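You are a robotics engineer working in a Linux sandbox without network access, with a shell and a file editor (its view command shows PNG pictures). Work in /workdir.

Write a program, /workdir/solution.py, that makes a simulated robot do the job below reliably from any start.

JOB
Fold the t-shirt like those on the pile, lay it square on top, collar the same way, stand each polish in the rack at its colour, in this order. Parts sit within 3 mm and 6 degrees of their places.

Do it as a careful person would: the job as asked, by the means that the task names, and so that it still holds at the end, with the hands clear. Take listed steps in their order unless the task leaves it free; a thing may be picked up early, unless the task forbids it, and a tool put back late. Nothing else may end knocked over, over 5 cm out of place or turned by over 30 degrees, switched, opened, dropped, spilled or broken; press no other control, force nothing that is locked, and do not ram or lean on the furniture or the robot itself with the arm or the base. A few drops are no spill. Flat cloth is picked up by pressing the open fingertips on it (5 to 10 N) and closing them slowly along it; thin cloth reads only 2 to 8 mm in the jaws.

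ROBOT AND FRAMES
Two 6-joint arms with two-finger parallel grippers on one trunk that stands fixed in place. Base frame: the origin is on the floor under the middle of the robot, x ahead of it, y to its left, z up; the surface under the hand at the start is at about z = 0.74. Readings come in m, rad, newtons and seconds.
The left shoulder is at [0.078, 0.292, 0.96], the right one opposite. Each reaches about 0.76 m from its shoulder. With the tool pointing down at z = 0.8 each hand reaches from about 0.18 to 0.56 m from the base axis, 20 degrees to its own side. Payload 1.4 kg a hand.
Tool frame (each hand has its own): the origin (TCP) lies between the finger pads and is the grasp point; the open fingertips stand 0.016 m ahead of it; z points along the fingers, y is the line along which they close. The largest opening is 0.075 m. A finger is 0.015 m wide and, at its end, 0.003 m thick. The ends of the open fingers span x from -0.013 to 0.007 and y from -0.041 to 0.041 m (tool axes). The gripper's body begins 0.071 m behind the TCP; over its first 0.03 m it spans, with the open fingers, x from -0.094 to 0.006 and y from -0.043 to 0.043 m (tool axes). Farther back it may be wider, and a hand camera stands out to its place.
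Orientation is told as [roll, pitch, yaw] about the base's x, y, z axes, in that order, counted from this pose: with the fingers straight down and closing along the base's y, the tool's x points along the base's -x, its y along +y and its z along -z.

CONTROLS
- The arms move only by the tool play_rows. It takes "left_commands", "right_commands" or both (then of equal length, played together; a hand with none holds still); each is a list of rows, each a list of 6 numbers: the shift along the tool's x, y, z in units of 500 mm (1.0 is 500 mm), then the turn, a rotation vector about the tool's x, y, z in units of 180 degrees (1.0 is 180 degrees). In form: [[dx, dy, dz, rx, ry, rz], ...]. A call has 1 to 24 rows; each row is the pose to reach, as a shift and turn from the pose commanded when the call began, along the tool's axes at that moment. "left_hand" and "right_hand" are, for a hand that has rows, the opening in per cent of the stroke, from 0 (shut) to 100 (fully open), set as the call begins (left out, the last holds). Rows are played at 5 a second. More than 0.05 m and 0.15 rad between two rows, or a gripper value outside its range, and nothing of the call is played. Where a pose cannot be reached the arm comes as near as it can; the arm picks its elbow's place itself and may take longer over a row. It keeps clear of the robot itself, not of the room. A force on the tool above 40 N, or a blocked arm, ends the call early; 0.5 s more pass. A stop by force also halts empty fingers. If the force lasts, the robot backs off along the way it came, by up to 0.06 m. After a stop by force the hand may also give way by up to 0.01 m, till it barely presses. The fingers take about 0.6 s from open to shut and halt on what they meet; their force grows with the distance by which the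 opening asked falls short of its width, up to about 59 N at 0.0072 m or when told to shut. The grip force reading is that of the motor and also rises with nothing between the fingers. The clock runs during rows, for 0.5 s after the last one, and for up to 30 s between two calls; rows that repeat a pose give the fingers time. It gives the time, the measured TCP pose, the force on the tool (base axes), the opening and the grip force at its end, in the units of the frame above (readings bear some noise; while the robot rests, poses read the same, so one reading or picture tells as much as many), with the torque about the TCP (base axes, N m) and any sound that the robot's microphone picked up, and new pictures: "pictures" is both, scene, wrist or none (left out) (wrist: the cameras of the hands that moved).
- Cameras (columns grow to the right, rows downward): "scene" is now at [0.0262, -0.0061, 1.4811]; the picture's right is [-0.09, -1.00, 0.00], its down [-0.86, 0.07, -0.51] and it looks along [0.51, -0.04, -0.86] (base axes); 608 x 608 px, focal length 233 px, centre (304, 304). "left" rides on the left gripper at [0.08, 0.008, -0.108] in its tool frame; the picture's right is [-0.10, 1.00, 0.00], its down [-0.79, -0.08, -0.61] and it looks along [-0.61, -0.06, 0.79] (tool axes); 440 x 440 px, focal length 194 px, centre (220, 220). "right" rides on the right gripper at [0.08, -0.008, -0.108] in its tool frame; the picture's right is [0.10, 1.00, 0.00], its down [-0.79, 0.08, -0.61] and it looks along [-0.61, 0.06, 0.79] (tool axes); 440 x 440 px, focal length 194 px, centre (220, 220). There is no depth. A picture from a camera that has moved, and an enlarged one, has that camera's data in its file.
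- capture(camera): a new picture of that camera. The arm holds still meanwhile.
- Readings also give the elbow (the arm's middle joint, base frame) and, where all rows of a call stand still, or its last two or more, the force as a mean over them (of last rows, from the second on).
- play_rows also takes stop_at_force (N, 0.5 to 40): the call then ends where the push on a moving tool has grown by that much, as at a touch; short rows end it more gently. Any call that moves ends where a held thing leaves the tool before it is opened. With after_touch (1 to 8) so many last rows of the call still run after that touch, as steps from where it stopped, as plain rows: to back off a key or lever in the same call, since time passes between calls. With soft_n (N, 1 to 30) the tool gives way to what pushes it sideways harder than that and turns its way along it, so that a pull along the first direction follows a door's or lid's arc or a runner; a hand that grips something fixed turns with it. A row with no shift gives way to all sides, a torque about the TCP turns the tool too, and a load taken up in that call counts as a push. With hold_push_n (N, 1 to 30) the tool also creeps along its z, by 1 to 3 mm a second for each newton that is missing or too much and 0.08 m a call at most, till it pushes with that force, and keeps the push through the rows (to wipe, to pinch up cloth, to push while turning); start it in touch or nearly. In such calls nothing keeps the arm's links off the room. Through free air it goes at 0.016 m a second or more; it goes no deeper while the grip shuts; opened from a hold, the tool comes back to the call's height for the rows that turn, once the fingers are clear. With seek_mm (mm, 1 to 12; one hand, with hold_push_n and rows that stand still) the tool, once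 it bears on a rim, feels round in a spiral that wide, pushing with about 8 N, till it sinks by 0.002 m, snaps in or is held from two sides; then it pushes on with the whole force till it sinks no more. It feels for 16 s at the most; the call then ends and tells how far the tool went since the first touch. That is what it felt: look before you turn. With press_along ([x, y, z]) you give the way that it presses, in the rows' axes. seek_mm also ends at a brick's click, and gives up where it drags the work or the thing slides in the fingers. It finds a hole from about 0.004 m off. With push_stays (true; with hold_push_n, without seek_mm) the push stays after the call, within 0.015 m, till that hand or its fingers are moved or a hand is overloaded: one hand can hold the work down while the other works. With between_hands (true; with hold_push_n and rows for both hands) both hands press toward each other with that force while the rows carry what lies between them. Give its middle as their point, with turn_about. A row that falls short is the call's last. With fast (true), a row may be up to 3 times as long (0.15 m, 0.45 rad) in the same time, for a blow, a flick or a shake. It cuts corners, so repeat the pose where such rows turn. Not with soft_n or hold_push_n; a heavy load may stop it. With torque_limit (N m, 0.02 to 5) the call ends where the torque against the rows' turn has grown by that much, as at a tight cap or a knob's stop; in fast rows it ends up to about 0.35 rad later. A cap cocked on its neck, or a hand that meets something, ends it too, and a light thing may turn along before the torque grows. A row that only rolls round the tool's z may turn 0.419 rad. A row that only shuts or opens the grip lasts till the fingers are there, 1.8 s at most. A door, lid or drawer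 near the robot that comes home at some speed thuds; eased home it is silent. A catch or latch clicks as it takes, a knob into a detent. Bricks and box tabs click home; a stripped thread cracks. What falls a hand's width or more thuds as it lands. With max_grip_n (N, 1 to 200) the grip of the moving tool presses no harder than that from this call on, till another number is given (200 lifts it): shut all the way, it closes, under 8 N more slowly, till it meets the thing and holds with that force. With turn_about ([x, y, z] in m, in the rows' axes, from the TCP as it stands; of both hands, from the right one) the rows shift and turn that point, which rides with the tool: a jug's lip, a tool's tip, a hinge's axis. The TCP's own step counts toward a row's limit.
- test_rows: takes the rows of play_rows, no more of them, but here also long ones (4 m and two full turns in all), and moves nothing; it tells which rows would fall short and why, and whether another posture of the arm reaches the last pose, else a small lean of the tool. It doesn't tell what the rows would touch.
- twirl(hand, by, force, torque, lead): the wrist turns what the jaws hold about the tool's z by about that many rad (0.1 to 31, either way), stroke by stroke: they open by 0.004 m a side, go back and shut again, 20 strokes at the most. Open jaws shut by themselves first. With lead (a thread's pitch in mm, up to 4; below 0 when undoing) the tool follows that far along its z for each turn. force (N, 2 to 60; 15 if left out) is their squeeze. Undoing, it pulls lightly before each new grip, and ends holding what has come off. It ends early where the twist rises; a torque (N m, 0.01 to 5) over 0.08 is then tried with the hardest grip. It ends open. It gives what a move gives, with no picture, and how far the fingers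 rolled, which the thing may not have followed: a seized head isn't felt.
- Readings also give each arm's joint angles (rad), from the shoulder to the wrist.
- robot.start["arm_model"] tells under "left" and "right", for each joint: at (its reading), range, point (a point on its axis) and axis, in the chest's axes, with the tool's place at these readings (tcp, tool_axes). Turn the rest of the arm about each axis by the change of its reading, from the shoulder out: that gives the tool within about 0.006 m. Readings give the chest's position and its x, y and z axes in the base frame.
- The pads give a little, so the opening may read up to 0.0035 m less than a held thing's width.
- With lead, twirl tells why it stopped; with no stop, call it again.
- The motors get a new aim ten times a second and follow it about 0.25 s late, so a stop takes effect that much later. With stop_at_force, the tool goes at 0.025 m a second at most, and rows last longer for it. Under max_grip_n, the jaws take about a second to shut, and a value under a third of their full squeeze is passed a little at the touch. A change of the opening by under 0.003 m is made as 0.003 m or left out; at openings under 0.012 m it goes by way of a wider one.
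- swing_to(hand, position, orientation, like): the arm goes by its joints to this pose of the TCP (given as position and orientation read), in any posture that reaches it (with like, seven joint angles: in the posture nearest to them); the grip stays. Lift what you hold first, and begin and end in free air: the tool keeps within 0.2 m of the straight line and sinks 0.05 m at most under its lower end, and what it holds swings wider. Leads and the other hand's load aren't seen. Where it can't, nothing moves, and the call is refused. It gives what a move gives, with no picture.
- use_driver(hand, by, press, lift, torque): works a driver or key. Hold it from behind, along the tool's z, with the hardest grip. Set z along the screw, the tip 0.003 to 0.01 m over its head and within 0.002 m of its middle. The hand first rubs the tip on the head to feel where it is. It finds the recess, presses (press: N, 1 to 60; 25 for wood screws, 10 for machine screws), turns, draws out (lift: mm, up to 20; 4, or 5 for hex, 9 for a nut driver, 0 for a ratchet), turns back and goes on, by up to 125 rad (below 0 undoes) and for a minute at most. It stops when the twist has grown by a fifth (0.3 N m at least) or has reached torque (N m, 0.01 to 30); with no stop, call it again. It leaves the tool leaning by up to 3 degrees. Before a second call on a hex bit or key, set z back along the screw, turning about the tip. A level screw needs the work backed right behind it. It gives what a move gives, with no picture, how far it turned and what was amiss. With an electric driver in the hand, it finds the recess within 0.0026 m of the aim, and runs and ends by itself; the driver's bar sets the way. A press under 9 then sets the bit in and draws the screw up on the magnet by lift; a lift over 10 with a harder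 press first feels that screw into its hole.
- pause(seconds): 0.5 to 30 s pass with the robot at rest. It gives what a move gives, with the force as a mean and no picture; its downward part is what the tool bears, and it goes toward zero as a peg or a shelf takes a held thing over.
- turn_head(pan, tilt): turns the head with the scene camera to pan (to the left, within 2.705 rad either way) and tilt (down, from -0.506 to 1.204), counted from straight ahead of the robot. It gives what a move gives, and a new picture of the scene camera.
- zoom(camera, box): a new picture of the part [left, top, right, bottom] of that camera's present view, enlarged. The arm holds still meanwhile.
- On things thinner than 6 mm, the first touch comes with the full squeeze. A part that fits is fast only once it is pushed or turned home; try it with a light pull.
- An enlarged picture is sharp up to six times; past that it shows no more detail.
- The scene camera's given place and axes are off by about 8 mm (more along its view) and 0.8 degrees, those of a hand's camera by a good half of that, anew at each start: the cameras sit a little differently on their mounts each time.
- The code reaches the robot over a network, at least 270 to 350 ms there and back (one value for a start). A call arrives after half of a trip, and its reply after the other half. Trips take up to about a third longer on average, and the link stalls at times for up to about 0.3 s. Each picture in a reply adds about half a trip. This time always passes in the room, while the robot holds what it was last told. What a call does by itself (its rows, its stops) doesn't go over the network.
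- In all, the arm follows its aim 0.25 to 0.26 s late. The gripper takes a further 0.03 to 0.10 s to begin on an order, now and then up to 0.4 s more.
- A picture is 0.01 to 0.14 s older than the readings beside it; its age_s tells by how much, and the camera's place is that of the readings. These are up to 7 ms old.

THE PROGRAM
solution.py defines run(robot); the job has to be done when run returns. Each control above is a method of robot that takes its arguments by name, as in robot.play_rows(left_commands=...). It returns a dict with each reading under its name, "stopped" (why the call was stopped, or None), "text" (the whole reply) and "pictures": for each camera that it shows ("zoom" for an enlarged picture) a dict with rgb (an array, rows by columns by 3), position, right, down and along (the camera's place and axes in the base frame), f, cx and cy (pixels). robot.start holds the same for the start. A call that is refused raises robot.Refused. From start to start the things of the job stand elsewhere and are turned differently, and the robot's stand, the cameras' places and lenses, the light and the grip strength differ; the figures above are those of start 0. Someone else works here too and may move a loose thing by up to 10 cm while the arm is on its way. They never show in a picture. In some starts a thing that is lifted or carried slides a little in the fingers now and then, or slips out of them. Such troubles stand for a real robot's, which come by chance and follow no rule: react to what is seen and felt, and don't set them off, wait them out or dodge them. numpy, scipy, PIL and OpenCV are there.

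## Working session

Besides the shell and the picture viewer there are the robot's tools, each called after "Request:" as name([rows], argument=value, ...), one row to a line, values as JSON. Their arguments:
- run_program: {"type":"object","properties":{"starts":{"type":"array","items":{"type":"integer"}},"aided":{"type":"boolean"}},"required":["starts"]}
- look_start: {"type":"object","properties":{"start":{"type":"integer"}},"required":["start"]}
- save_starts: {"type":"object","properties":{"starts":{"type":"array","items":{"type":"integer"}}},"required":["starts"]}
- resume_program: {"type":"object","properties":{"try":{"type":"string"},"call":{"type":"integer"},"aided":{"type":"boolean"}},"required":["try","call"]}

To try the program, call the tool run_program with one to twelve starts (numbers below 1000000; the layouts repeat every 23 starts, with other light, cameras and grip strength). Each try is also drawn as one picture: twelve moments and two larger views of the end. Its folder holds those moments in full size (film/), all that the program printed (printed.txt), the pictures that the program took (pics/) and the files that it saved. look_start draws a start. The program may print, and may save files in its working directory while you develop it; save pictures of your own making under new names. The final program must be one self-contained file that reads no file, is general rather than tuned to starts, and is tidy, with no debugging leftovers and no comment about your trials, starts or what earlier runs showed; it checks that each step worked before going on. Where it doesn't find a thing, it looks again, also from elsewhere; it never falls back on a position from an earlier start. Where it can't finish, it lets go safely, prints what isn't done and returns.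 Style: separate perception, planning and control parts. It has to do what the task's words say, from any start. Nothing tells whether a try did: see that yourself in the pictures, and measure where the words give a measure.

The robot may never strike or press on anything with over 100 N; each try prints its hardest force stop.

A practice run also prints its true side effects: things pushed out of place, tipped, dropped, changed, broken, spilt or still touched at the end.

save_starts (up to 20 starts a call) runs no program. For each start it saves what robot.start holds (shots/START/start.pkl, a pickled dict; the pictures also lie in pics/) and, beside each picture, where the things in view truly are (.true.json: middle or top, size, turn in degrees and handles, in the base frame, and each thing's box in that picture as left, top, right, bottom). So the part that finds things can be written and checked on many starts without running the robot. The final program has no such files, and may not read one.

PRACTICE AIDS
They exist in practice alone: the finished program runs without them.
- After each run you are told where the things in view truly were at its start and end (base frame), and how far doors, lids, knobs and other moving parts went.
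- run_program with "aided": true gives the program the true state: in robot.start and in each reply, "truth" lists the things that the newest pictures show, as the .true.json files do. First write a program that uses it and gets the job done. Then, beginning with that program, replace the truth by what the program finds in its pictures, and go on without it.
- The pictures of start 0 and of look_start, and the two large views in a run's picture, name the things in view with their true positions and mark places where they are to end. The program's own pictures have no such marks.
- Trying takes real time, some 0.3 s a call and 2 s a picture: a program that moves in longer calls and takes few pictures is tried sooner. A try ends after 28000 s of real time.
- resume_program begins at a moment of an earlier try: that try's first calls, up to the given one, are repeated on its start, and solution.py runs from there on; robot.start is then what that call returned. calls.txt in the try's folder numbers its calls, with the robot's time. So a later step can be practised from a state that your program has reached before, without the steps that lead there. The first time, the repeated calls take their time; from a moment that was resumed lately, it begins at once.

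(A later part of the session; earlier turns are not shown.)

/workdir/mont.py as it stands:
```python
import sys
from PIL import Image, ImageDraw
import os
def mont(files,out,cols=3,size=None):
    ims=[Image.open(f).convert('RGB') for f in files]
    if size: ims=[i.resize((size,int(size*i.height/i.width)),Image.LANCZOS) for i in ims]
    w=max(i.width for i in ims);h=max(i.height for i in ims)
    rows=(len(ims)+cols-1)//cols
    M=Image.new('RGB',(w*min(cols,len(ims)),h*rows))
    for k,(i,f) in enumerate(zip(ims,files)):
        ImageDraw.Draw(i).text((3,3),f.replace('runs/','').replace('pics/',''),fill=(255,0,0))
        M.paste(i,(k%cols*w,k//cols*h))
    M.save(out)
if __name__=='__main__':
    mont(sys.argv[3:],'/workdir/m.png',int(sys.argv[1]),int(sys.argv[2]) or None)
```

Request:
run_program(starts=[0,23,46,69,47,70], aided=true)

```text
start 0: the program ran to its end; ended at 28 s after 14 calls; force stops 0; side effects: none; picture: runs/011_start0/film.png
truly, at the start (base frame, m): green t-shirt middle [0.524, -0.14, 0.742], its own corners (two of the hem, then the upper outer ends) [[0.264, 0.042, 0.742], [0.264, -0.322, 0.743], [0.651, -0.415, 0.743], [0.651, 0.134, 0.743]], the middle of its top edge [0.748, -0.14, 0.742], 100% lying open; party rack middle [0.665, 0.279, 0.75], turned -38.0 degrees; party polish middle [0.597, 0.154, 0.766], turned -81.0 degrees; party polish middle [0.514, 0.343, 0.766], turned 145.0 degrees; party polish middle [0.514, 0.15, 0.766], turned -52.0 degrees; party polish middle [0.415, 0.123, 0.766], turned -143.0 degrees; party polish middle [0.452, 0.228, 0.766], turned 179.0 degrees
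truly, at the end (base frame, m): green t-shirt middle [0.524, -0.14, 0.742], its own corners (two of the hem, then the upper outer ends) [[0.264, 0.042, 0.742], [0.264, -0.322, 0.743], [0.651, -0.415, 0.743], [0.651, 0.134, 0.743]], the middle of its top edge [0.748, -0.14, 0.742], 100% lying open; party rack middle [0.665, 0.279, 0.75], turned -38.0 degrees; party polish middle [0.597, 0.154, 0.766], turned -81.0 degrees; party polish middle [0.514, 0.343, 0.766], turned 145.0 degrees; party polish middle [0.514, 0.15, 0.766], turned -52.0 degrees; party polish middle [0.415, 0.123, 0.766], turned -143.0 degrees; party polish middle [0.452, 0.228, 0.766], turned 179.0 degrees; folded green t-shirt middle [0.472, -0.57, 0.771], turned -85.0 degrees; folded green t-shirt middle [0.473, -0.563, 0.75], turned -87.0 degrees
he arm was blocked (arm near the other arm); the commanded pose is now the measured one
   6.9 press r p [ 0.5716 -0.1969  0.8315] err [-122.8   51.4   62.7] rot [-0.4  9.9 -1.4] F [0.7, -0.7, -0.4] gap 0.053 0.1 
   8.5 pinch r p [ 0.5695 -0.1976  0.8277] err [-124.9   50.7   58.9] rot [-0.3 10.3 -1.3] F [-2.3, -0.2, 1.6] gap 0.0 45.0 
  11.3 press l p [ 0.2809 -0.1208  0.8569] err [ -2.7 120.9  86.2] rot [ 3.7  6.2 18.5] F [-0.1, 2.2, 0.5] gap 0.053 0.0 
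  12.8 pinch l p [ 0.2805 -0.1211  0.854 ] err [ -3.1 120.6  83.3] rot [ 3.8  6.1 18.4] F [0.5, 0.4, 0.4] gap 0.0 45.8 
  14.2 up l p [ 0.2832 -0.1229  0.902 ] err [ -0.4 118.8  71.3] rot [ 4.6  6.4 18.5] F [3.8, -6.9, 0.2] gap 0.0 45.5 
  14.2 up r p [ 0.5789 -0.1957  0.8867] err [-115.5   52.6   57.9] rot [-0.3 10.2 -1.3] F [-8.0, -0.5, -2.2] gap 0.0 45.2 
  17.1 lift l p [0.2156 0.0947 1.0052] err [ -88.6   51.6 -168.4] rot [21.1 33.7 32.1] F [0.1, -1.0, -0.8] gap 0.0 44.7 
  17.1 lift r p [ 0.4294 -0.2582  1.0098] err [ 127.6  108.5 -163.8] rot [-6.3 30.1 43.8] F [4.4, 1.1, 1.9] gap 0.0 45.7 
  19.2 lay1 l p [0.2074 0.1479 0.9123] err [-276.8  108.9  -58.2] rot [16.  29.5 32.6] F [-0.8, -0.9, 2.2] gap 0.0 45.1 
  19.2 lay1 r p [ 0.4324 -0.2504  0.9114] err [-54.8 118.6 -59.6] rot [-4.2 14.9 44.8] F [-4.1, -0.7, -1.4] gap 0.0 45.5 
  21.8 lay2 l p [0.0293 0.0619 0.8816] err [-233.2   24.9  115.6] rot [15.8 29.7 33.1] F [1.6, 1.4, 2.5] gap 0.0 45.9 
  21.8 lay2 r p [ 0.2848 -0.3911  0.8388] err [ 22.3 -22.1  72.8] rot [-3.5 16.  44.6] F [5.1, -1.5, 0.7] gap 0.0 44.8 
  23.2 open l p [0.0205 0.0551 0.8883] err [-242.    18.1  122.3] rot [15.2 33.6 33. ] F [1.1, -1.1, 4.0] gap 0.0338 0.0 
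  23.2 open r p [ 0.284  -0.3913  0.8392] err [ 21.5 -22.3  73.2] rot [-3.7 16.2 44.6] F [-0.4, 0.6, 0.0] gap 0.0341 0.1 
  26.5 away l p [0.0877 0.0482 0.9743] err [-174.8   11.2   88.3] rot [16.6 30.  32.2] F [2.1, -5.5, -0.5] gap 0.0341 0.1 
  26.5 away r p [ 0.3099 -0.37    0.9524] err [47.4 -1.  66.4] rot [-4.1 16.3 44.3] F [0.9, -0.7, 0.2] gap 0.0341 0.0 
  27.6 park l p [0.0842 0.0543 0.9808] err [-115.8 -505.7    0.8] rot [-10.3  33.  -55.6] F [1.7, -3.2, 1.2] gap 0.0341 0.0 
  27.6 park r p [ 0.3162 -0.389   0.9673] err [196.2 191.  -32.7] rot [ 1.6 26.7 71.6] F [-2.3, 1.0, -0.8] gap 0.0341 0.0 
   truth {'centre': [0.524, -0.14, 0.742], 'top_z': 0.747, 'own_corners': [[0.264, 0.042, 0.742], [0.264, -0.322, 0.743], [0.651, -0.415, 0.743], [0.651, 0.134, 0.743]], 'lies_open': 1.0, 'neck': [0.748, -0.14, 0.742]}

start 23: the program ran to its end; ended at 28 s after 14 calls; force stops 0; side effects: none; picture: runs/011_start23/film.png
truly, at the start (base frame, m): green t-shirt middle [0.524, -0.14, 0.742], its own corners (two of the hem, then the upper outer ends) [[0.264, 0.042, 0.742], [0.264, -0.322, 0.743], [0.651, -0.414, 0.743], [0.651, 0.134, 0.743]], the middle of its top edge [0.748, -0.14, 0.742], 100% lying open; party rack middle [0.665, 0.279, 0.75], turned -38.0 degrees; party polish middle [0.597, 0.154, 0.766], turned -81.0 degrees; party polish middle [0.514, 0.343, 0.766], turned 145.0 degrees; party polish middle [0.514, 0.15, 0.766], turned -52.0 degrees; party polish middle [0.415, 0.123, 0.766], turned -143.0 degrees; party polish middle [0.452, 0.228, 0.766], turned 179.0 degrees
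truly, at the end (base frame, m): green t-shirt middle [0.524, -0.14, 0.742], its own corners (two of the hem, then the upper outer ends) [[0.264, 0.042, 0.742], [0.264, -0.322, 0.743], [0.651, -0.414, 0.743], [0.651, 0.134, 0.743]], the middle of its top edge [0.748, -0.14, 0.742], 100% lying open; party rack middle [0.665, 0.279, 0.75], turned -38.0 degrees; party polish middle [0.597, 0.154, 0.766], turned -81.0 degrees; party polish middle [0.514, 0.343, 0.766], turned 145.0 degrees; party polish middle [0.514, 0.15, 0.766], turned -52.0 degrees; party polish middle [0.415, 0.123, 0.766], turned -143.0 degrees; party polish middle [0.452, 0.228, 0.766], turned 179.0 degrees; folded green t-shirt middle [0.472, -0.57, 0.771], turned -85.0 degrees; folded green t-shirt middle [0.473, -0.563, 0.75], turned -87.0 degrees
268 -0.2179  0.8465] err [-67.6  30.4  77.7] rot [-0.2  5.4 -1.1] F [-6.5, -1.3, -0.8] gap 0.075 0.0 
   6.2 press r p [ 0.627  -0.2183  0.8362] err [-67.4  30.   67.4] rot [-0.3  5.3 -1.2] F [9.8, 1.3, 0.7] gap 0.075 0.1 
   7.8 pinch r p [ 0.6254 -0.2178  0.8308] err [-69.   30.5  62. ] rot [ 0.   5.5 -0.8] F [0.6, 0.4, 1.1] gap 0.0 45.3 
  10.6 press l p [ 0.2866 -0.1574  0.8205] err [ 3.  84.3 49.8] rot [ 2.1  3.8 11.8] F [1.0, 0.0, 0.7] gap 0.075 0.0 
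  12.1 pinch l p [ 0.2863 -0.1579  0.8178] err [ 2.7 83.8 47.1] rot [ 2.1  3.5 11.7] F [0.2, 1.1, 1.3] gap 0.0 42.6 
  13.4 up l p [ 0.2861 -0.1556  0.839 ] err [ 2.5 86.1  8.3] rot [ 3.2  4.  11.7] F [-1.2, 4.5, -2.0] gap 0.0 42.9 
  13.4 up r p [ 0.6289 -0.2185  0.8707] err [-65.5  29.8  41.9] rot [-0.1  5.7 -0.8] F [-3.4, -0.4, -1.8] gap 0.0 45.3 
  16.7 lift l p [0.248  0.0783 1.008 ] err [ -56.2   35.2 -165.6] rot [20.6 30.1 24.4] F [-0.7, -0.6, -0.1] gap 0.0 43.5 
  16.7 lift r p [ 0.4726 -0.2865  1.0034] err [ 170.8   80.2 -170.2] rot [-7.4 26.5 42.7] F [11.7, -0.3, 3.6] gap 0.0 45.5 
  18.7 lay1 l p [0.2407 0.1068 0.9522] err [-243.5   67.8  -18.3] rot [12.6 23.2 25. ] F [0.8, -1.0, 2.2] gap 0.0 42.9 
  18.7 lay1 r p [ 0.467  -0.2868  0.9488] err [-20.2  82.2 -22.2] rot [-4.9  5.1 44.1] F [-13.1, -1.3, -5.0] gap 0.0 45.6 
  21.2 lay2 l p [0.0614 0.0557 0.8819] err [-201.1   18.7  115.9] rot [12.7 22.9 25.2] F [3.6, 0.1, 4.6] gap 0.0 42.9 
  21.2 lay2 r p [ 0.3353 -0.4102  0.828 ] err [ 72.8 -41.2  62. ] rot [-4.1  6.9 43.8] F [9.2, -1.0, -0.8] gap 0.0 44.9 
  23.2 open l p [0.0485 0.0491 0.8865] err [-214.    12.1  120.5] rot [11.8 26.6 25.4] F [0.3, -2.1, 5.8] gap 0.0339 0.0 
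  23.2 open r p [ 0.3343 -0.4101  0.8282] err [ 71.8 -41.1  62.2] rot [-4.2  6.8 43.9] F [1.5, 0.1, -0.3] gap 0.0339 0.2 
  26.5 away l p [0.104  0.0397 0.9773] err [-158.5    2.7   91.3] rot [11.7 24.1 21.1] F [1.1, -3.4, 0.3] gap 0.0339 0.1 
  26.5 away r p [ 0.3425 -0.3976  0.9445] err [ 80.  -28.6  58.5] rot [-4.5  6.9 43.5] F [-5.3, -0.1, -2.8] gap 0.0339 0.0 
  27.5 park l p [0.1002 0.0483 0.9822] err [ -99.8 -511.7    2.2] rot [ -9.3  26.4 -67.8] F [1.5, -3.3, 1.9] gap 0.0339 0.1 
  27.5 park r p [ 0.3487 -0.4167  0.96  ] err [228.7 163.3 -40. ] rot [-0.9 17.3 71.7] F [-7.8, 1.6, -2.9] gap 0.0339 0.1 
   truth {'centre': [0.524, -0.14, 0.742], 'top_z': 0.747, 'own_corners': [[0.264, 0.042, 0.742], [0.264, -0.322, 0.743], [0.651, -0.414, 0.743], [0.651, 0.134, 0.743]], 'lies_open': 1.0, 'neck': [0.748, -0.14, 0.742]}

start 46: the program ran to its end; ended at 31 s after 14 calls; force stops 0; side effects: none; picture: runs/011_start46/film.png
truly, at the start (base frame, m): green t-shirt middle [0.524, -0.14, 0.742], its own corners (two of the hem, then the upper outer ends) [[0.264, 0.042, 0.742], [0.264, -0.322, 0.743], [0.651, -0.415, 0.743], [0.651, 0.134, 0.743]], the middle of its top edge [0.748, -0.14, 0.742], 100% lying open; party rack middle [0.665, 0.279, 0.75], turned -38.0 degrees; party polish middle [0.597, 0.154, 0.766], turned -81.0 degrees; party polish middle [0.514, 0.343, 0.766], turned 145.0 degrees; party polish middle [0.514, 0.15, 0.766], turned -52.0 degrees; party polish middle [0.415, 0.123, 0.766], turned -143.0 degrees; party polish middle [0.452, 0.228, 0.766], turned 179.0 degrees
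truly, at the end (base frame, m): green t-shirt middle [0.524, -0.14, 0.742], its own corners (two of the hem, then the upper outer ends) [[0.264, 0.042, 0.742], [0.264, -0.322, 0.743], [0.651, -0.415, 0.743], [0.651, 0.134, 0.743]], the middle of its top edge [0.748, -0.14, 0.742], 100% lying open; party rack middle [0.665, 0.279, 0.75], turned -38.0 degrees; party polish middle [0.597, 0.154, 0.766], turned -81.0 degrees; party polish middle [0.514, 0.343, 0.766], turned 145.0 degrees; party polish middle [0.514, 0.15, 0.766], turned -52.0 degrees; party polish middle [0.415, 0.123, 0.766], turned -143.0 degrees; party polish middle [0.452, 0.228, 0.766], turned 179.0 degrees; folded green t-shirt middle [0.472, -0.57, 0.771], turned -85.0 degrees; folded green t-shirt middle [0.473, -0.563, 0.75], turned -87.0 degrees
 above r p [ 0.648  -0.2203  0.8369] err [-46.4  28.   68.1] rot [-0.2  3.9 -0.7] F [-13.6, -1.2, -0.7] gap 0.053 0.0 
   7.2 press r p [ 0.6474 -0.2208  0.8276] err [-47.   27.5  58.8] rot [-0.1  4.1 -0.5] F [0.7, 0.2, 0.3] gap 0.053 0.0 
   8.6 pinch r p [ 0.6459 -0.2213  0.8211] err [-48.5  27.   52.3] rot [-0.1  4.2 -0.5] F [10.1, 1.8, -0.1] gap 0.0 39.8 
  11.4 press l p [ 0.2736 -0.1483  0.8207] err [-10.   93.4  50. ] rot [1.5 2.6 8.4] F [1.3, -1.3, 1.6] gap 0.053 0.0 
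  13.1 pinch l p [ 0.2734 -0.1479  0.8193] err [-10.2  93.8  48.6] rot [1.6 2.4 8.6] F [3.5, -6.5, 0.4] gap 0.0 45.8 
  14.4 up l p [ 0.2753 -0.1459  0.841 ] err [-8.3 95.8 10.3] rot [2.7 2.8 8.5] F [0.3, -2.0, -1.1] gap 0.0 45.7 
  14.4 up r p [ 0.6496 -0.2212  0.8622] err [-44.8  27.1  33.4] rot [-0.1  3.8 -0.5] F [2.2, -0.3, -0.7] gap 0.0 39.9 
  18.1 lift l p [0.2604 0.0733 1.0833] err [-23.8  87.9 -89.8] rot [14.9 15.9 12.7] F [-1.9, 0.9, -1.5] gap 0.0 45.1 
  18.1 lift r p [ 0.5025 -0.3091  1.0929] err [ 19.7  62.9 -79.7] rot [-4.3 13.1 13.5] F [7.2, -1.4, 4.8] gap 0.0 40.0 
  21.7 lay1 l p [0.3348 0.2373 0.8865] err [-107.3  169.9  -84.4] rot [14.8 15.6 13.1] F [4.1, -2.7, 0.0] gap 0.0 45.8 
  21.7 lay1 r p [ 0.5803 -0.2143  0.8566] err [ -57.2   70.9 -111.8] rot [-4.1 13.4 12.9] F [2.4, 0.7, 1.3] gap 0.0 39.9 
  24.3 lay2 l p [0.1894 0.1451 0.7852] err [-59.  190.9  19.2] rot [14.  14.  12.2] F [2.8, 2.1, 2.9] gap 0.0 45.7 
  24.3 lay2 r p [ 0.4346 -0.3414  0.7713] err [-16.8  56.    5.3] rot [-3.9 14.3 13.1] F [11.8, -1.4, -3.2] gap 0.0 39.5 
  25.7 open l p [0.1995 0.1482 0.784 ] err [-48.9 194.   18. ] rot [14.9 11.4 11.1] F [8.4, 1.6, 3.0] gap 0.0335 0.1 
  25.7 open r p [ 0.4338 -0.3418  0.7714] err [-17.6  55.6   5.4] rot [-3.9 14.3 13. ] F [1.7, 0.2, -0.7] gap 0.0339 0.0 
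  28.3 away l p [0.2123 0.1202 0.8913] err [-36.1 166.    5.3] rot [15.  15.8 12.6] F [-1.0, 0.6, -1.3] gap 0.0339 0.0 
  28.3 away r p [ 0.4647 -0.3328  0.8734] err [ 13.3  64.6 -12.6] rot [-5.2 10.9  6.8] F [-3.6, -0.5, -1.1] gap 0.0339 0.0 
  30.1 park l p [0.1751 0.2827 0.9738] err [ -24.9 -277.3   -6.2] rot [  3.6  21.5 -56.4] F [0.0, 0.2, -0.8] gap 0.0339 0.1 
  30.1 park r p [ 0.3534 -0.4103  0.9531] err [233.4 169.7 -46.9] rot [ 0.9 19.6 28.6] F [-3.6, 2.1, -0.8] gap 0.0339 0.1 
   truth {'centre': [0.524, -0.14, 0.742], 'top_z': 0.747, 'own_corners': [[0.264, 0.042, 0.742], [0.264, -0.322, 0.743], [0.651, -0.415, 0.743], [0.651, 0.134, 0.743]], 'lies_open': 1.0, 'neck': [0.748, -0.14, 0.742]}

start 69: the program ran to its end; ended at 33 s after 14 calls; force stops 0; side effects: none; picture: runs/011_start69/film.png
truly, at the start (base frame, m): green t-shirt middle [0.524, -0.14, 0.742], its own corners (two of the hem, then the upper outer ends) [[0.264, 0.042, 0.742], [0.264, -0.322, 0.743], [0.651, -0.415, 0.743], [0.651, 0.134, 0.743]], the middle of its top edge [0.748, -0.14, 0.742], 100% lying open; party rack middle [0.665, 0.279, 0.75], turned -38.0 degrees; party polish middle [0.597, 0.154, 0.766], turned -81.0 degrees; party polish middle [0.514, 0.343, 0.766], turned 145.0 degrees; party polish middle [0.514, 0.15, 0.766], turned -52.0 degrees; party polish middle [0.415, 0.123, 0.766], turned -143.0 degrees; party polish middle [0.452, 0.228, 0.766], turned 179.0 degrees
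truly, at the end (base frame, m): green t-shirt middle [0.524, -0.14, 0.742], its own corners (two of the hem, then the upper outer ends) [[0.264, 0.042, 0.742], [0.264, -0.322, 0.743], [0.651, -0.415, 0.743], [0.651, 0.134, 0.743]], the middle of its top edge [0.748, -0.14, 0.742], 100% lying open; party rack middle [0.665, 0.279, 0.75], turned -38.0 degrees; party polish middle [0.597, 0.154, 0.766], turned -81.0 degrees; party polish middle [0.514, 0.343, 0.766], turned 145.0 degrees; party polish middle [0.514, 0.15, 0.766], turned -52.0 degrees; party polish middle [0.415, 0.123, 0.766], turned -143.0 degrees; party polish middle [0.452, 0.228, 0.766], turned 179.0 degrees; folded green t-shirt middle [0.472, -0.57, 0.771], turned -85.0 degrees; folded green t-shirt middle [0.473, -0.563, 0.75], turned -87.0 degrees
.6] gap 0.075 0.0 
   5.7 above r p [ 0.6459 -0.2222  0.8371] err [-48.5  26.1  68.3] rot [-0.1  3.9 -0.4] F [5.4, 0.2, 0.5] gap 0.075 0.1 
   7.8 press r p [ 0.6463 -0.2242  0.8206] err [-48.1  24.1  51.8] rot [-0.   3.8 -0.6] F [2.1, 0.2, 1.2] gap 0.075 0.1 
   9.2 pinch r p [ 0.6455 -0.2248  0.8165] err [-48.9  23.5  47.7] rot [ 0.   3.9 -0.5] F [0.7, -0.1, -0.4] gap 0.0 41.0 
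  12.1 press l p [ 0.2758 -0.1523  0.8181] err [-7.8 89.4 47.4] rot [1.4 2.5 8.5] F [1.7, -2.0, 0.9] gap 0.075 0.1 
  13.7 pinch l p [ 0.2757 -0.1522  0.8178] err [-7.9 89.5 47.1] rot [1.5 2.3 8.4] F [0.5, 0.2, 0.0] gap 0.0 44.1 
  15.1 up l p [ 0.2751 -0.1491  0.8383] err [-8.5 92.6  7.6] rot [2.5 2.8 8.4] F [0.7, 0.3, 0.0] gap 0.0 44.3 
  15.1 up r p [ 0.6496 -0.2233  0.857 ] err [-44.8  25.   28.2] rot [ 0.1  3.6 -0.4] F [7.7, 0.6, -0.4] gap 0.0 40.8 
  19.1 lift l p [0.257  0.0341 1.1263] err [-12.1  94.4 -46.1] rot [11.9 10.  10.3] F [4.7, -6.2, 7.5] gap 0.0 44.7 
  19.1 lift r p [ 0.5346 -0.3161  1.1414] err [-14.4  38.6 -28.9] rot [-1.6 10.4  3.6] F [-7.8, -0.3, -6.7] gap 0.0 40.8 
  22.8 lay1 l p [0.3285 0.2092 0.9407] err [-70.9 152.5 -30.3] rot [11.8  9.6 10.4] F [-4.8, 1.6, -1.8] gap 0.0 44.3 
  22.8 lay1 r p [ 0.613  -0.1992  0.9196] err [-62.7  32.6 -46.9] rot [-1.7  9.9  3.2] F [1.5, 0.3, 2.8] gap 0.0 40.9 
  25.7 lay2 l p [0.1965 0.0842 0.7703] err [-44.  186.8   4.3] rot [11.2  8.6 10. ] F [3.0, 3.9, 4.6] gap 0.0 44.8 
  25.7 lay2 r p [ 0.4565 -0.3537  0.7731] err [-71.1  36.    7.1] rot [-1.6  8.9  3.1] F [-0.7, 0.8, 2.2] gap 0.0 41.5 
  27.2 open l p [0.2045 0.0876 0.769 ] err [-36.  190.2   3. ] rot [12.2  7.1 10.1] F [7.2, 3.0, 1.6] gap 0.0334 0.1 
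  27.2 open r p [ 0.4558 -0.354   0.772 ] err [-71.8  35.7   6. ] rot [-1.6  9.2  3. ] F [-3.1, 0.6, 0.9] gap 0.034 0.0 
  29.8 away l p [0.2072 0.0599 0.88  ] err [-33.3 162.5  -6. ] rot [12.3  9.7  9.6] F [2.8, -4.4, -1.1] gap 0.034 0.1 
  29.8 away r p [ 0.4757 -0.3511  0.8852] err [-51.9  38.6  -0.8] rot [-1.8  9.6  2.7] F [10.9, -1.6, 0.4] gap 0.034 0.0 
  31.9 park l p [0.1566 0.3138 0.9824] err [ -43.4 -246.2    2.4] rot [  5.5  14.8 -50.9] F [-0.1, -1.9, -2.9] gap 0.034 0.1 
  31.9 park r p [ 0.3176 -0.4395  0.9672] err [197.6 140.5 -32.8] rot [ 1.5 11.5 25.2] F [6.7, -2.6, 2.7] gap 0.034 0.1 
   truth {'centre': [0.524, -0.14, 0.742], 'top_z': 0.747, 'own_corners': [[0.264, 0.042, 0.742], [0.264, -0.322, 0.743], [0.651, -0.415, 0.743], [0.651, 0.134, 0.743]], 'lies_open': 1.0, 'neck': [0.748, -0.14, 0.742]}

start 47: the program ran to its end; ended at 29 s after 14 calls; force stops 0; side effects: none; picture: runs/011_start47/film.png
truly, at the start (base frame, m): green t-shirt middle [0.474, -0.14, 0.742], its own corners (two of the hem, then the upper outer ends) [[0.214, 0.042, 0.742], [0.214, -0.322, 0.743], [0.601, -0.415, 0.743], [0.601, 0.134, 0.743]], the middle of its top edge [0.698, -0.14, 0.742], 100% lying open; party rack middle [0.635, 0.263, 0.75], turned -119.0 degrees; party polish middle [0.43, 0.134, 0.766], turned -119.0 degrees; party polish middle [0.46, 0.405, 0.766], turned -133.0 degrees; party polish middle [0.395, 0.313, 0.766], turned 53.0 degrees; party polish middle [0.4, 0.182, 0.766], turned -104.0 degrees; party polish middle [0.423, 0.23, 0.766], turned 84.0 degrees
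truly, at the end (base frame, m): green t-shirt middle [0.474, -0.14, 0.742], its own corners (two of the hem, then the upper outer ends) [[0.214, 0.042, 0.742], [0.214, -0.322, 0.743], [0.601, -0.415, 0.743], [0.601, 0.134, 0.743]], the middle of its top edge [0.698, -0.14, 0.742], 100% lying open; party rack middle [0.635, 0.263, 0.75], turned -119.0 degrees; party polish middle [0.43, 0.134, 0.766], turned -119.0 degrees; party polish middle [0.395, 0.313, 0.766], turned 53.0 degrees; party polish middle [0.4, 0.182, 0.766], turned -104.0 degrees; party polish middle [0.423, 0.23, 0.766], turned 84.0 degrees; folded green t-shirt middle [0.425, -0.569, 0.771], turned -102.0 degrees; folded green t-shirt middle [0.423, -0.569, 0.75], turned -105.0 degrees
ight hand): the arm was blocked (upper arm on the other arm); the commanded pose is now the measured one
   7.2 press r p [ 0.5692 -0.1982  0.8312] err [-87.6  49.9  60.9] rot [-0.2  5.4 -1.4] F [1.4, -0.2, 1.2] gap 0.0751 0.0 
   8.7 pinch r p [ 0.5684 -0.1989  0.8291] err [-88.4  49.2  58.8] rot [-0.   5.5 -1.5] F [-0.6, 1.1, 2.0] gap 0.0 37.4 
  11.5 press l p [ 0.2533 -0.1372  0.8311] err [ 18.9 105.3  60. ] rot [ 2.1  3.8 16.5] F [-0.2, 0.7, 1.0] gap 0.0751 0.0 
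  13.2 pinch l p [ 0.253  -0.1368  0.8284] err [ 18.6 105.7  57.3] rot [ 2.1  3.8 16.7] F [0.8, -0.7, 0.0] gap 0.0 42.7 
  14.7 up l p [ 0.2527 -0.1352  0.8536] err [ 18.3 107.3  22.5] rot [ 3.2  4.1 16.6] F [-2.1, 3.2, -2.9] gap 0.0 42.9 
  14.7 up r p [ 0.572  -0.1986  0.8759] err [-84.8  49.5  45.6] rot [-0.4  6.1 -1.3] F [-14.7, -3.9, -3.2] gap 0.0 36.5 
  17.9 lift l p [0.2092 0.12   1.0235] err [ -75.3   66.9 -150.2] rot [18.8 29.2 27.5] F [0.3, -1.7, 0.5] gap 0.0 42.9 
  17.9 lift r p [ 0.4087 -0.2703  1.0146] err [ 127.    96.2 -158.8] rot [-4.  32.5 40.9] F [4.2, 0.0, 1.8] gap 0.0 37.2 
  20.4 lay1 l p [0.2151 0.1764 0.9112] err [-250.5  128.2  -59.6] rot [14.5 22.4 28.1] F [-0.2, -2.5, 1.0] gap 0.0 42.9 
  20.4 lay1 r p [ 0.4067 -0.2525  0.9099] err [-60.8 116.5 -61.1] rot [-2.4 18.1 41.8] F [-3.9, -0.2, -0.9] gap 0.0 37.7 
  22.2 lay2 l p [0.1037 0.1355 0.8801] err [-138.8   88.5  114.1] rot [14.8 22.4 28.2] F [3.5, -1.9, 1.9] gap 0.0 42.5 
  22.2 lay2 r p [ 0.2923 -0.3459  0.8572] err [49.8 23.1 91.2] rot [-2.  18.5 41.5] F [5.7, 0.5, -0.5] gap 0.0 37.0 
  23.7 open l p [0.0931 0.1323 0.8857] err [-149.4   85.3  119.7] rot [14.7 25.2 29.1] F [0.0, -1.0, 3.5] gap 0.0338 0.0 
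  23.7 open r p [ 0.2921 -0.3458  0.8574] err [49.6 23.2 91.4] rot [-2.  18.4 41.5] F [1.2, -0.1, -0.4] gap 0.034 0.1 
  26.8 away l p [0.1447 0.1191 0.9697] err [-97.8  72.1  83.7] rot [12.3 23.8 19.5] F [-1.9, 0.6, -0.9] gap 0.034 0.1 
  26.8 away r p [ 0.3232 -0.3321  0.9643] err [80.7 36.9 78.3] rot [-3.7 17.9 34.7] F [-3.9, -0.5, -1.6] gap 0.034 0.0 
  27.8 park l p [0.1442 0.122  0.9698] err [ -55.8 -438.   -10.2] rot [ -9.6  27.  -72.1] F [0.1, -0.8, 0.3] gap 0.034 0.2 
  27.8 park r p [ 0.3264 -0.3491  0.9726] err [206.4 230.9 -27.4] rot [ 3.8 28.1 60.9] F [-3.7, 1.2, -3.9] gap 0.034 0.0 
   truth {'centre': [0.474, -0.14, 0.742], 'top_z': 0.747, 'own_corners': [[0.214, 0.042, 0.742], [0.214, -0.322, 0.743], [0.601, -0.415, 0.743], [0.601, 0.134, 0.743]], 'lies_open': 1.0, 'neck': [0.698, -0.14, 0.742]}

start 70: the program ran to its end; ended at 30 s after 14 calls; force stops 0; side effects: none; picture: runs/011_start70/film.png
truly, at the start (base frame, m): green t-shirt middle [0.474, -0.14, 0.742], its own corners (two of the hem, then the upper outer ends) [[0.214, 0.042, 0.742], [0.214, -0.322, 0.743], [0.601, -0.415, 0.743], [0.601, 0.134, 0.743]], the middle of its top edge [0.698, -0.14, 0.742], 100% lying open; party rack middle [0.635, 0.263, 0.75], turned -119.0 degrees; party polish middle [0.43, 0.134, 0.766], turned -119.0 degrees; party polish middle [0.46, 0.405, 0.766], turned -133.0 degrees; party polish middle [0.395, 0.313, 0.766], turned 53.0 degrees; party polish middle [0.4, 0.182, 0.766], turned -104.0 degrees; party polish middle [0.423, 0.23, 0.766], turned 84.0 degrees
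truly, at the end (base frame, m): green t-shirt middle [0.474, -0.14, 0.742], its own corners (two of the hem, then the upper outer ends) [[0.214, 0.042, 0.742], [0.214, -0.322, 0.743], [0.601, -0.415, 0.743], [0.601, 0.134, 0.743]], the middle of its top edge [0.698, -0.14, 0.742], 100% lying open; party rack middle [0.635, 0.263, 0.75], turned -119.0 degrees; party polish middle [0.43, 0.134, 0.766], turned -119.0 degrees; party polish middle [0.395, 0.313, 0.766], turned 53.0 degrees; party polish middle [0.4, 0.182, 0.766], turned -104.0 degrees; party polish middle [0.423, 0.23, 0.766], turned 84.0 degrees; folded green t-shirt middle [0.425, -0.569, 0.771], turned -102.0 degrees; folded green t-shirt middle [0.423, -0.569, 0.75], turned -105.0 degrees
 
   7.3 pinch r p [ 0.5888 -0.2189  0.849 ] err [-68.   29.2  78.7] rot [-0.3  4.3 -1.5] F [2.6, -0.3, 0.9] gap 0.0 43.0 
  10.2 press l p [ 0.2541 -0.1497  0.8206] err [19.7 92.8 49.5] rot [ 1.6  3.  12.9] F [0.0, -0.1, 0.6] gap 0.0528 0.0 
  11.6 pinch l p [ 0.2531 -0.1505  0.818 ] err [18.7 92.  46.9] rot [ 1.7  2.9 12.8] F [-2.4, 7.1, 0.6] gap 0.0 43.1 
  13.0 up l p [ 0.2539 -0.1497  0.8245] err [19.5 92.8 -6.6] rot [ 1.9  2.9 12.8] F [0.5, -0.5, -0.2] gap 0.0 42.9 stopped in row 2 (left hand): the arm was blocked (arm near the other arm); the commanded pose is now the measured one
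  13.0 up r p [ 0.5901 -0.2201  0.861 ] err [-66.7  28.   30.7] rot [-0.3  3.8 -1.6] F [0.9, 0.0, 0.9] gap 0.0 42.9 stopped in row 2 (left hand): the arm was blocked (arm near the other arm); the commanded pose is now the measured one
  16.9 lift l p [0.2398 0.0808 1.0696] err [ -24.8   85.4 -103.7] rot [16.7 18.1 17.2] F [-0.5, 0.1, -1.4] gap 0.0 42.8 
  16.9 lift r p [ 0.4556 -0.3041  1.0839] err [-12.7  66.6 -89. ] rot [-3.3 17.4 12.8] F [3.7, 0.9, 1.4] gap 0.0 43.4 
  20.6 lay1 l p [0.2938 0.2565 0.8728] err [-129.   179.5  -98.2] rot [16.1 17.7 17.4] F [-7.0, 2.2, -0.1] gap 0.0 43.1 
  20.6 lay1 r p [ 0.5252 -0.2084  0.849 ] err [ -98.1   75.4 -119.9] rot [-3.4 16.4 12.4] F [-3.7, -0.8, 1.5] gap 0.0 43.9 
  23.2 lay2 l p [0.177  0.1787 0.7925] err [-51.4 214.5  26.5] rot [16.2 17.7 17.3] F [-2.9, 2.1, 2.2] gap 0.0 43.1 
  23.2 lay2 r p [ 0.3951 -0.3111  0.7734] err [-41.3  85.    7.4] rot [-3.  17.2 12.4] F [-6.2, -0.4, 0.7] gap 0.0 43.2 
  24.6 open l p [0.1789 0.1788 0.7919] err [-49.5 214.6  25.9] rot [16.3 17.2 17. ] F [2.0, 1.1, 0.7] gap 0.0338 0.2 
  24.6 open r p [ 0.3953 -0.3108  0.7738] err [-41.1  85.3   7.8] rot [-2.9 17.1 12.4] F [0.9, -0.9, -0.4] gap 0.0338 0.1 
  27.1 away l p [0.2127 0.1511 0.8994] err [-15.7 186.9  13.4] rot [16.4 18.3 17.2] F [-0.6, -0.1, -2.0] gap 0.0338 0.1 
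  27.1 away r p [ 0.4275 -0.3031  0.8867] err [-8.9 93.   0.7] rot [-3.4 16.5 12.1] F [-2.9, -0.8, -0.3] gap 0.0338 0.1 
  28.9 park l p [0.1797 0.28   0.9693] err [ -20.3 -280.   -10.7] rot [  1.8  24.9 -59. ] F [4.9, 0.0, 0.5] gap 0.0338 0.1 
  28.9 park r p [ 0.3607 -0.372   0.9504] err [240.7 208.  -49.6] rot [ 3.8 23.9 35.9] F [5.2, 0.1, 1.8] gap 0.0338 0.1 
   truth {'centre': [0.474, -0.14, 0.742], 'top_z': 0.747, 'own_corners': [[0.214, 0.042, 0.742], [0.214, -0.322, 0.743], [0.601, -0.415, 0.743], [0.601, 0.134, 0.743]], 'lies_open': 1.0, 'neck': [0.698, -0.14, 0.742]}
```

```bash
cd /workdir; sed -i "s#'/'.join(f.split('/')\[-3::2\])#f.replace('runs/','').replace('pics/','')#" mont.py; python3 mont.py 3 560 $(ls -d runs/* | tail -6 | sed 's#$#/b_end.png#')
```

```text
(no output)
```

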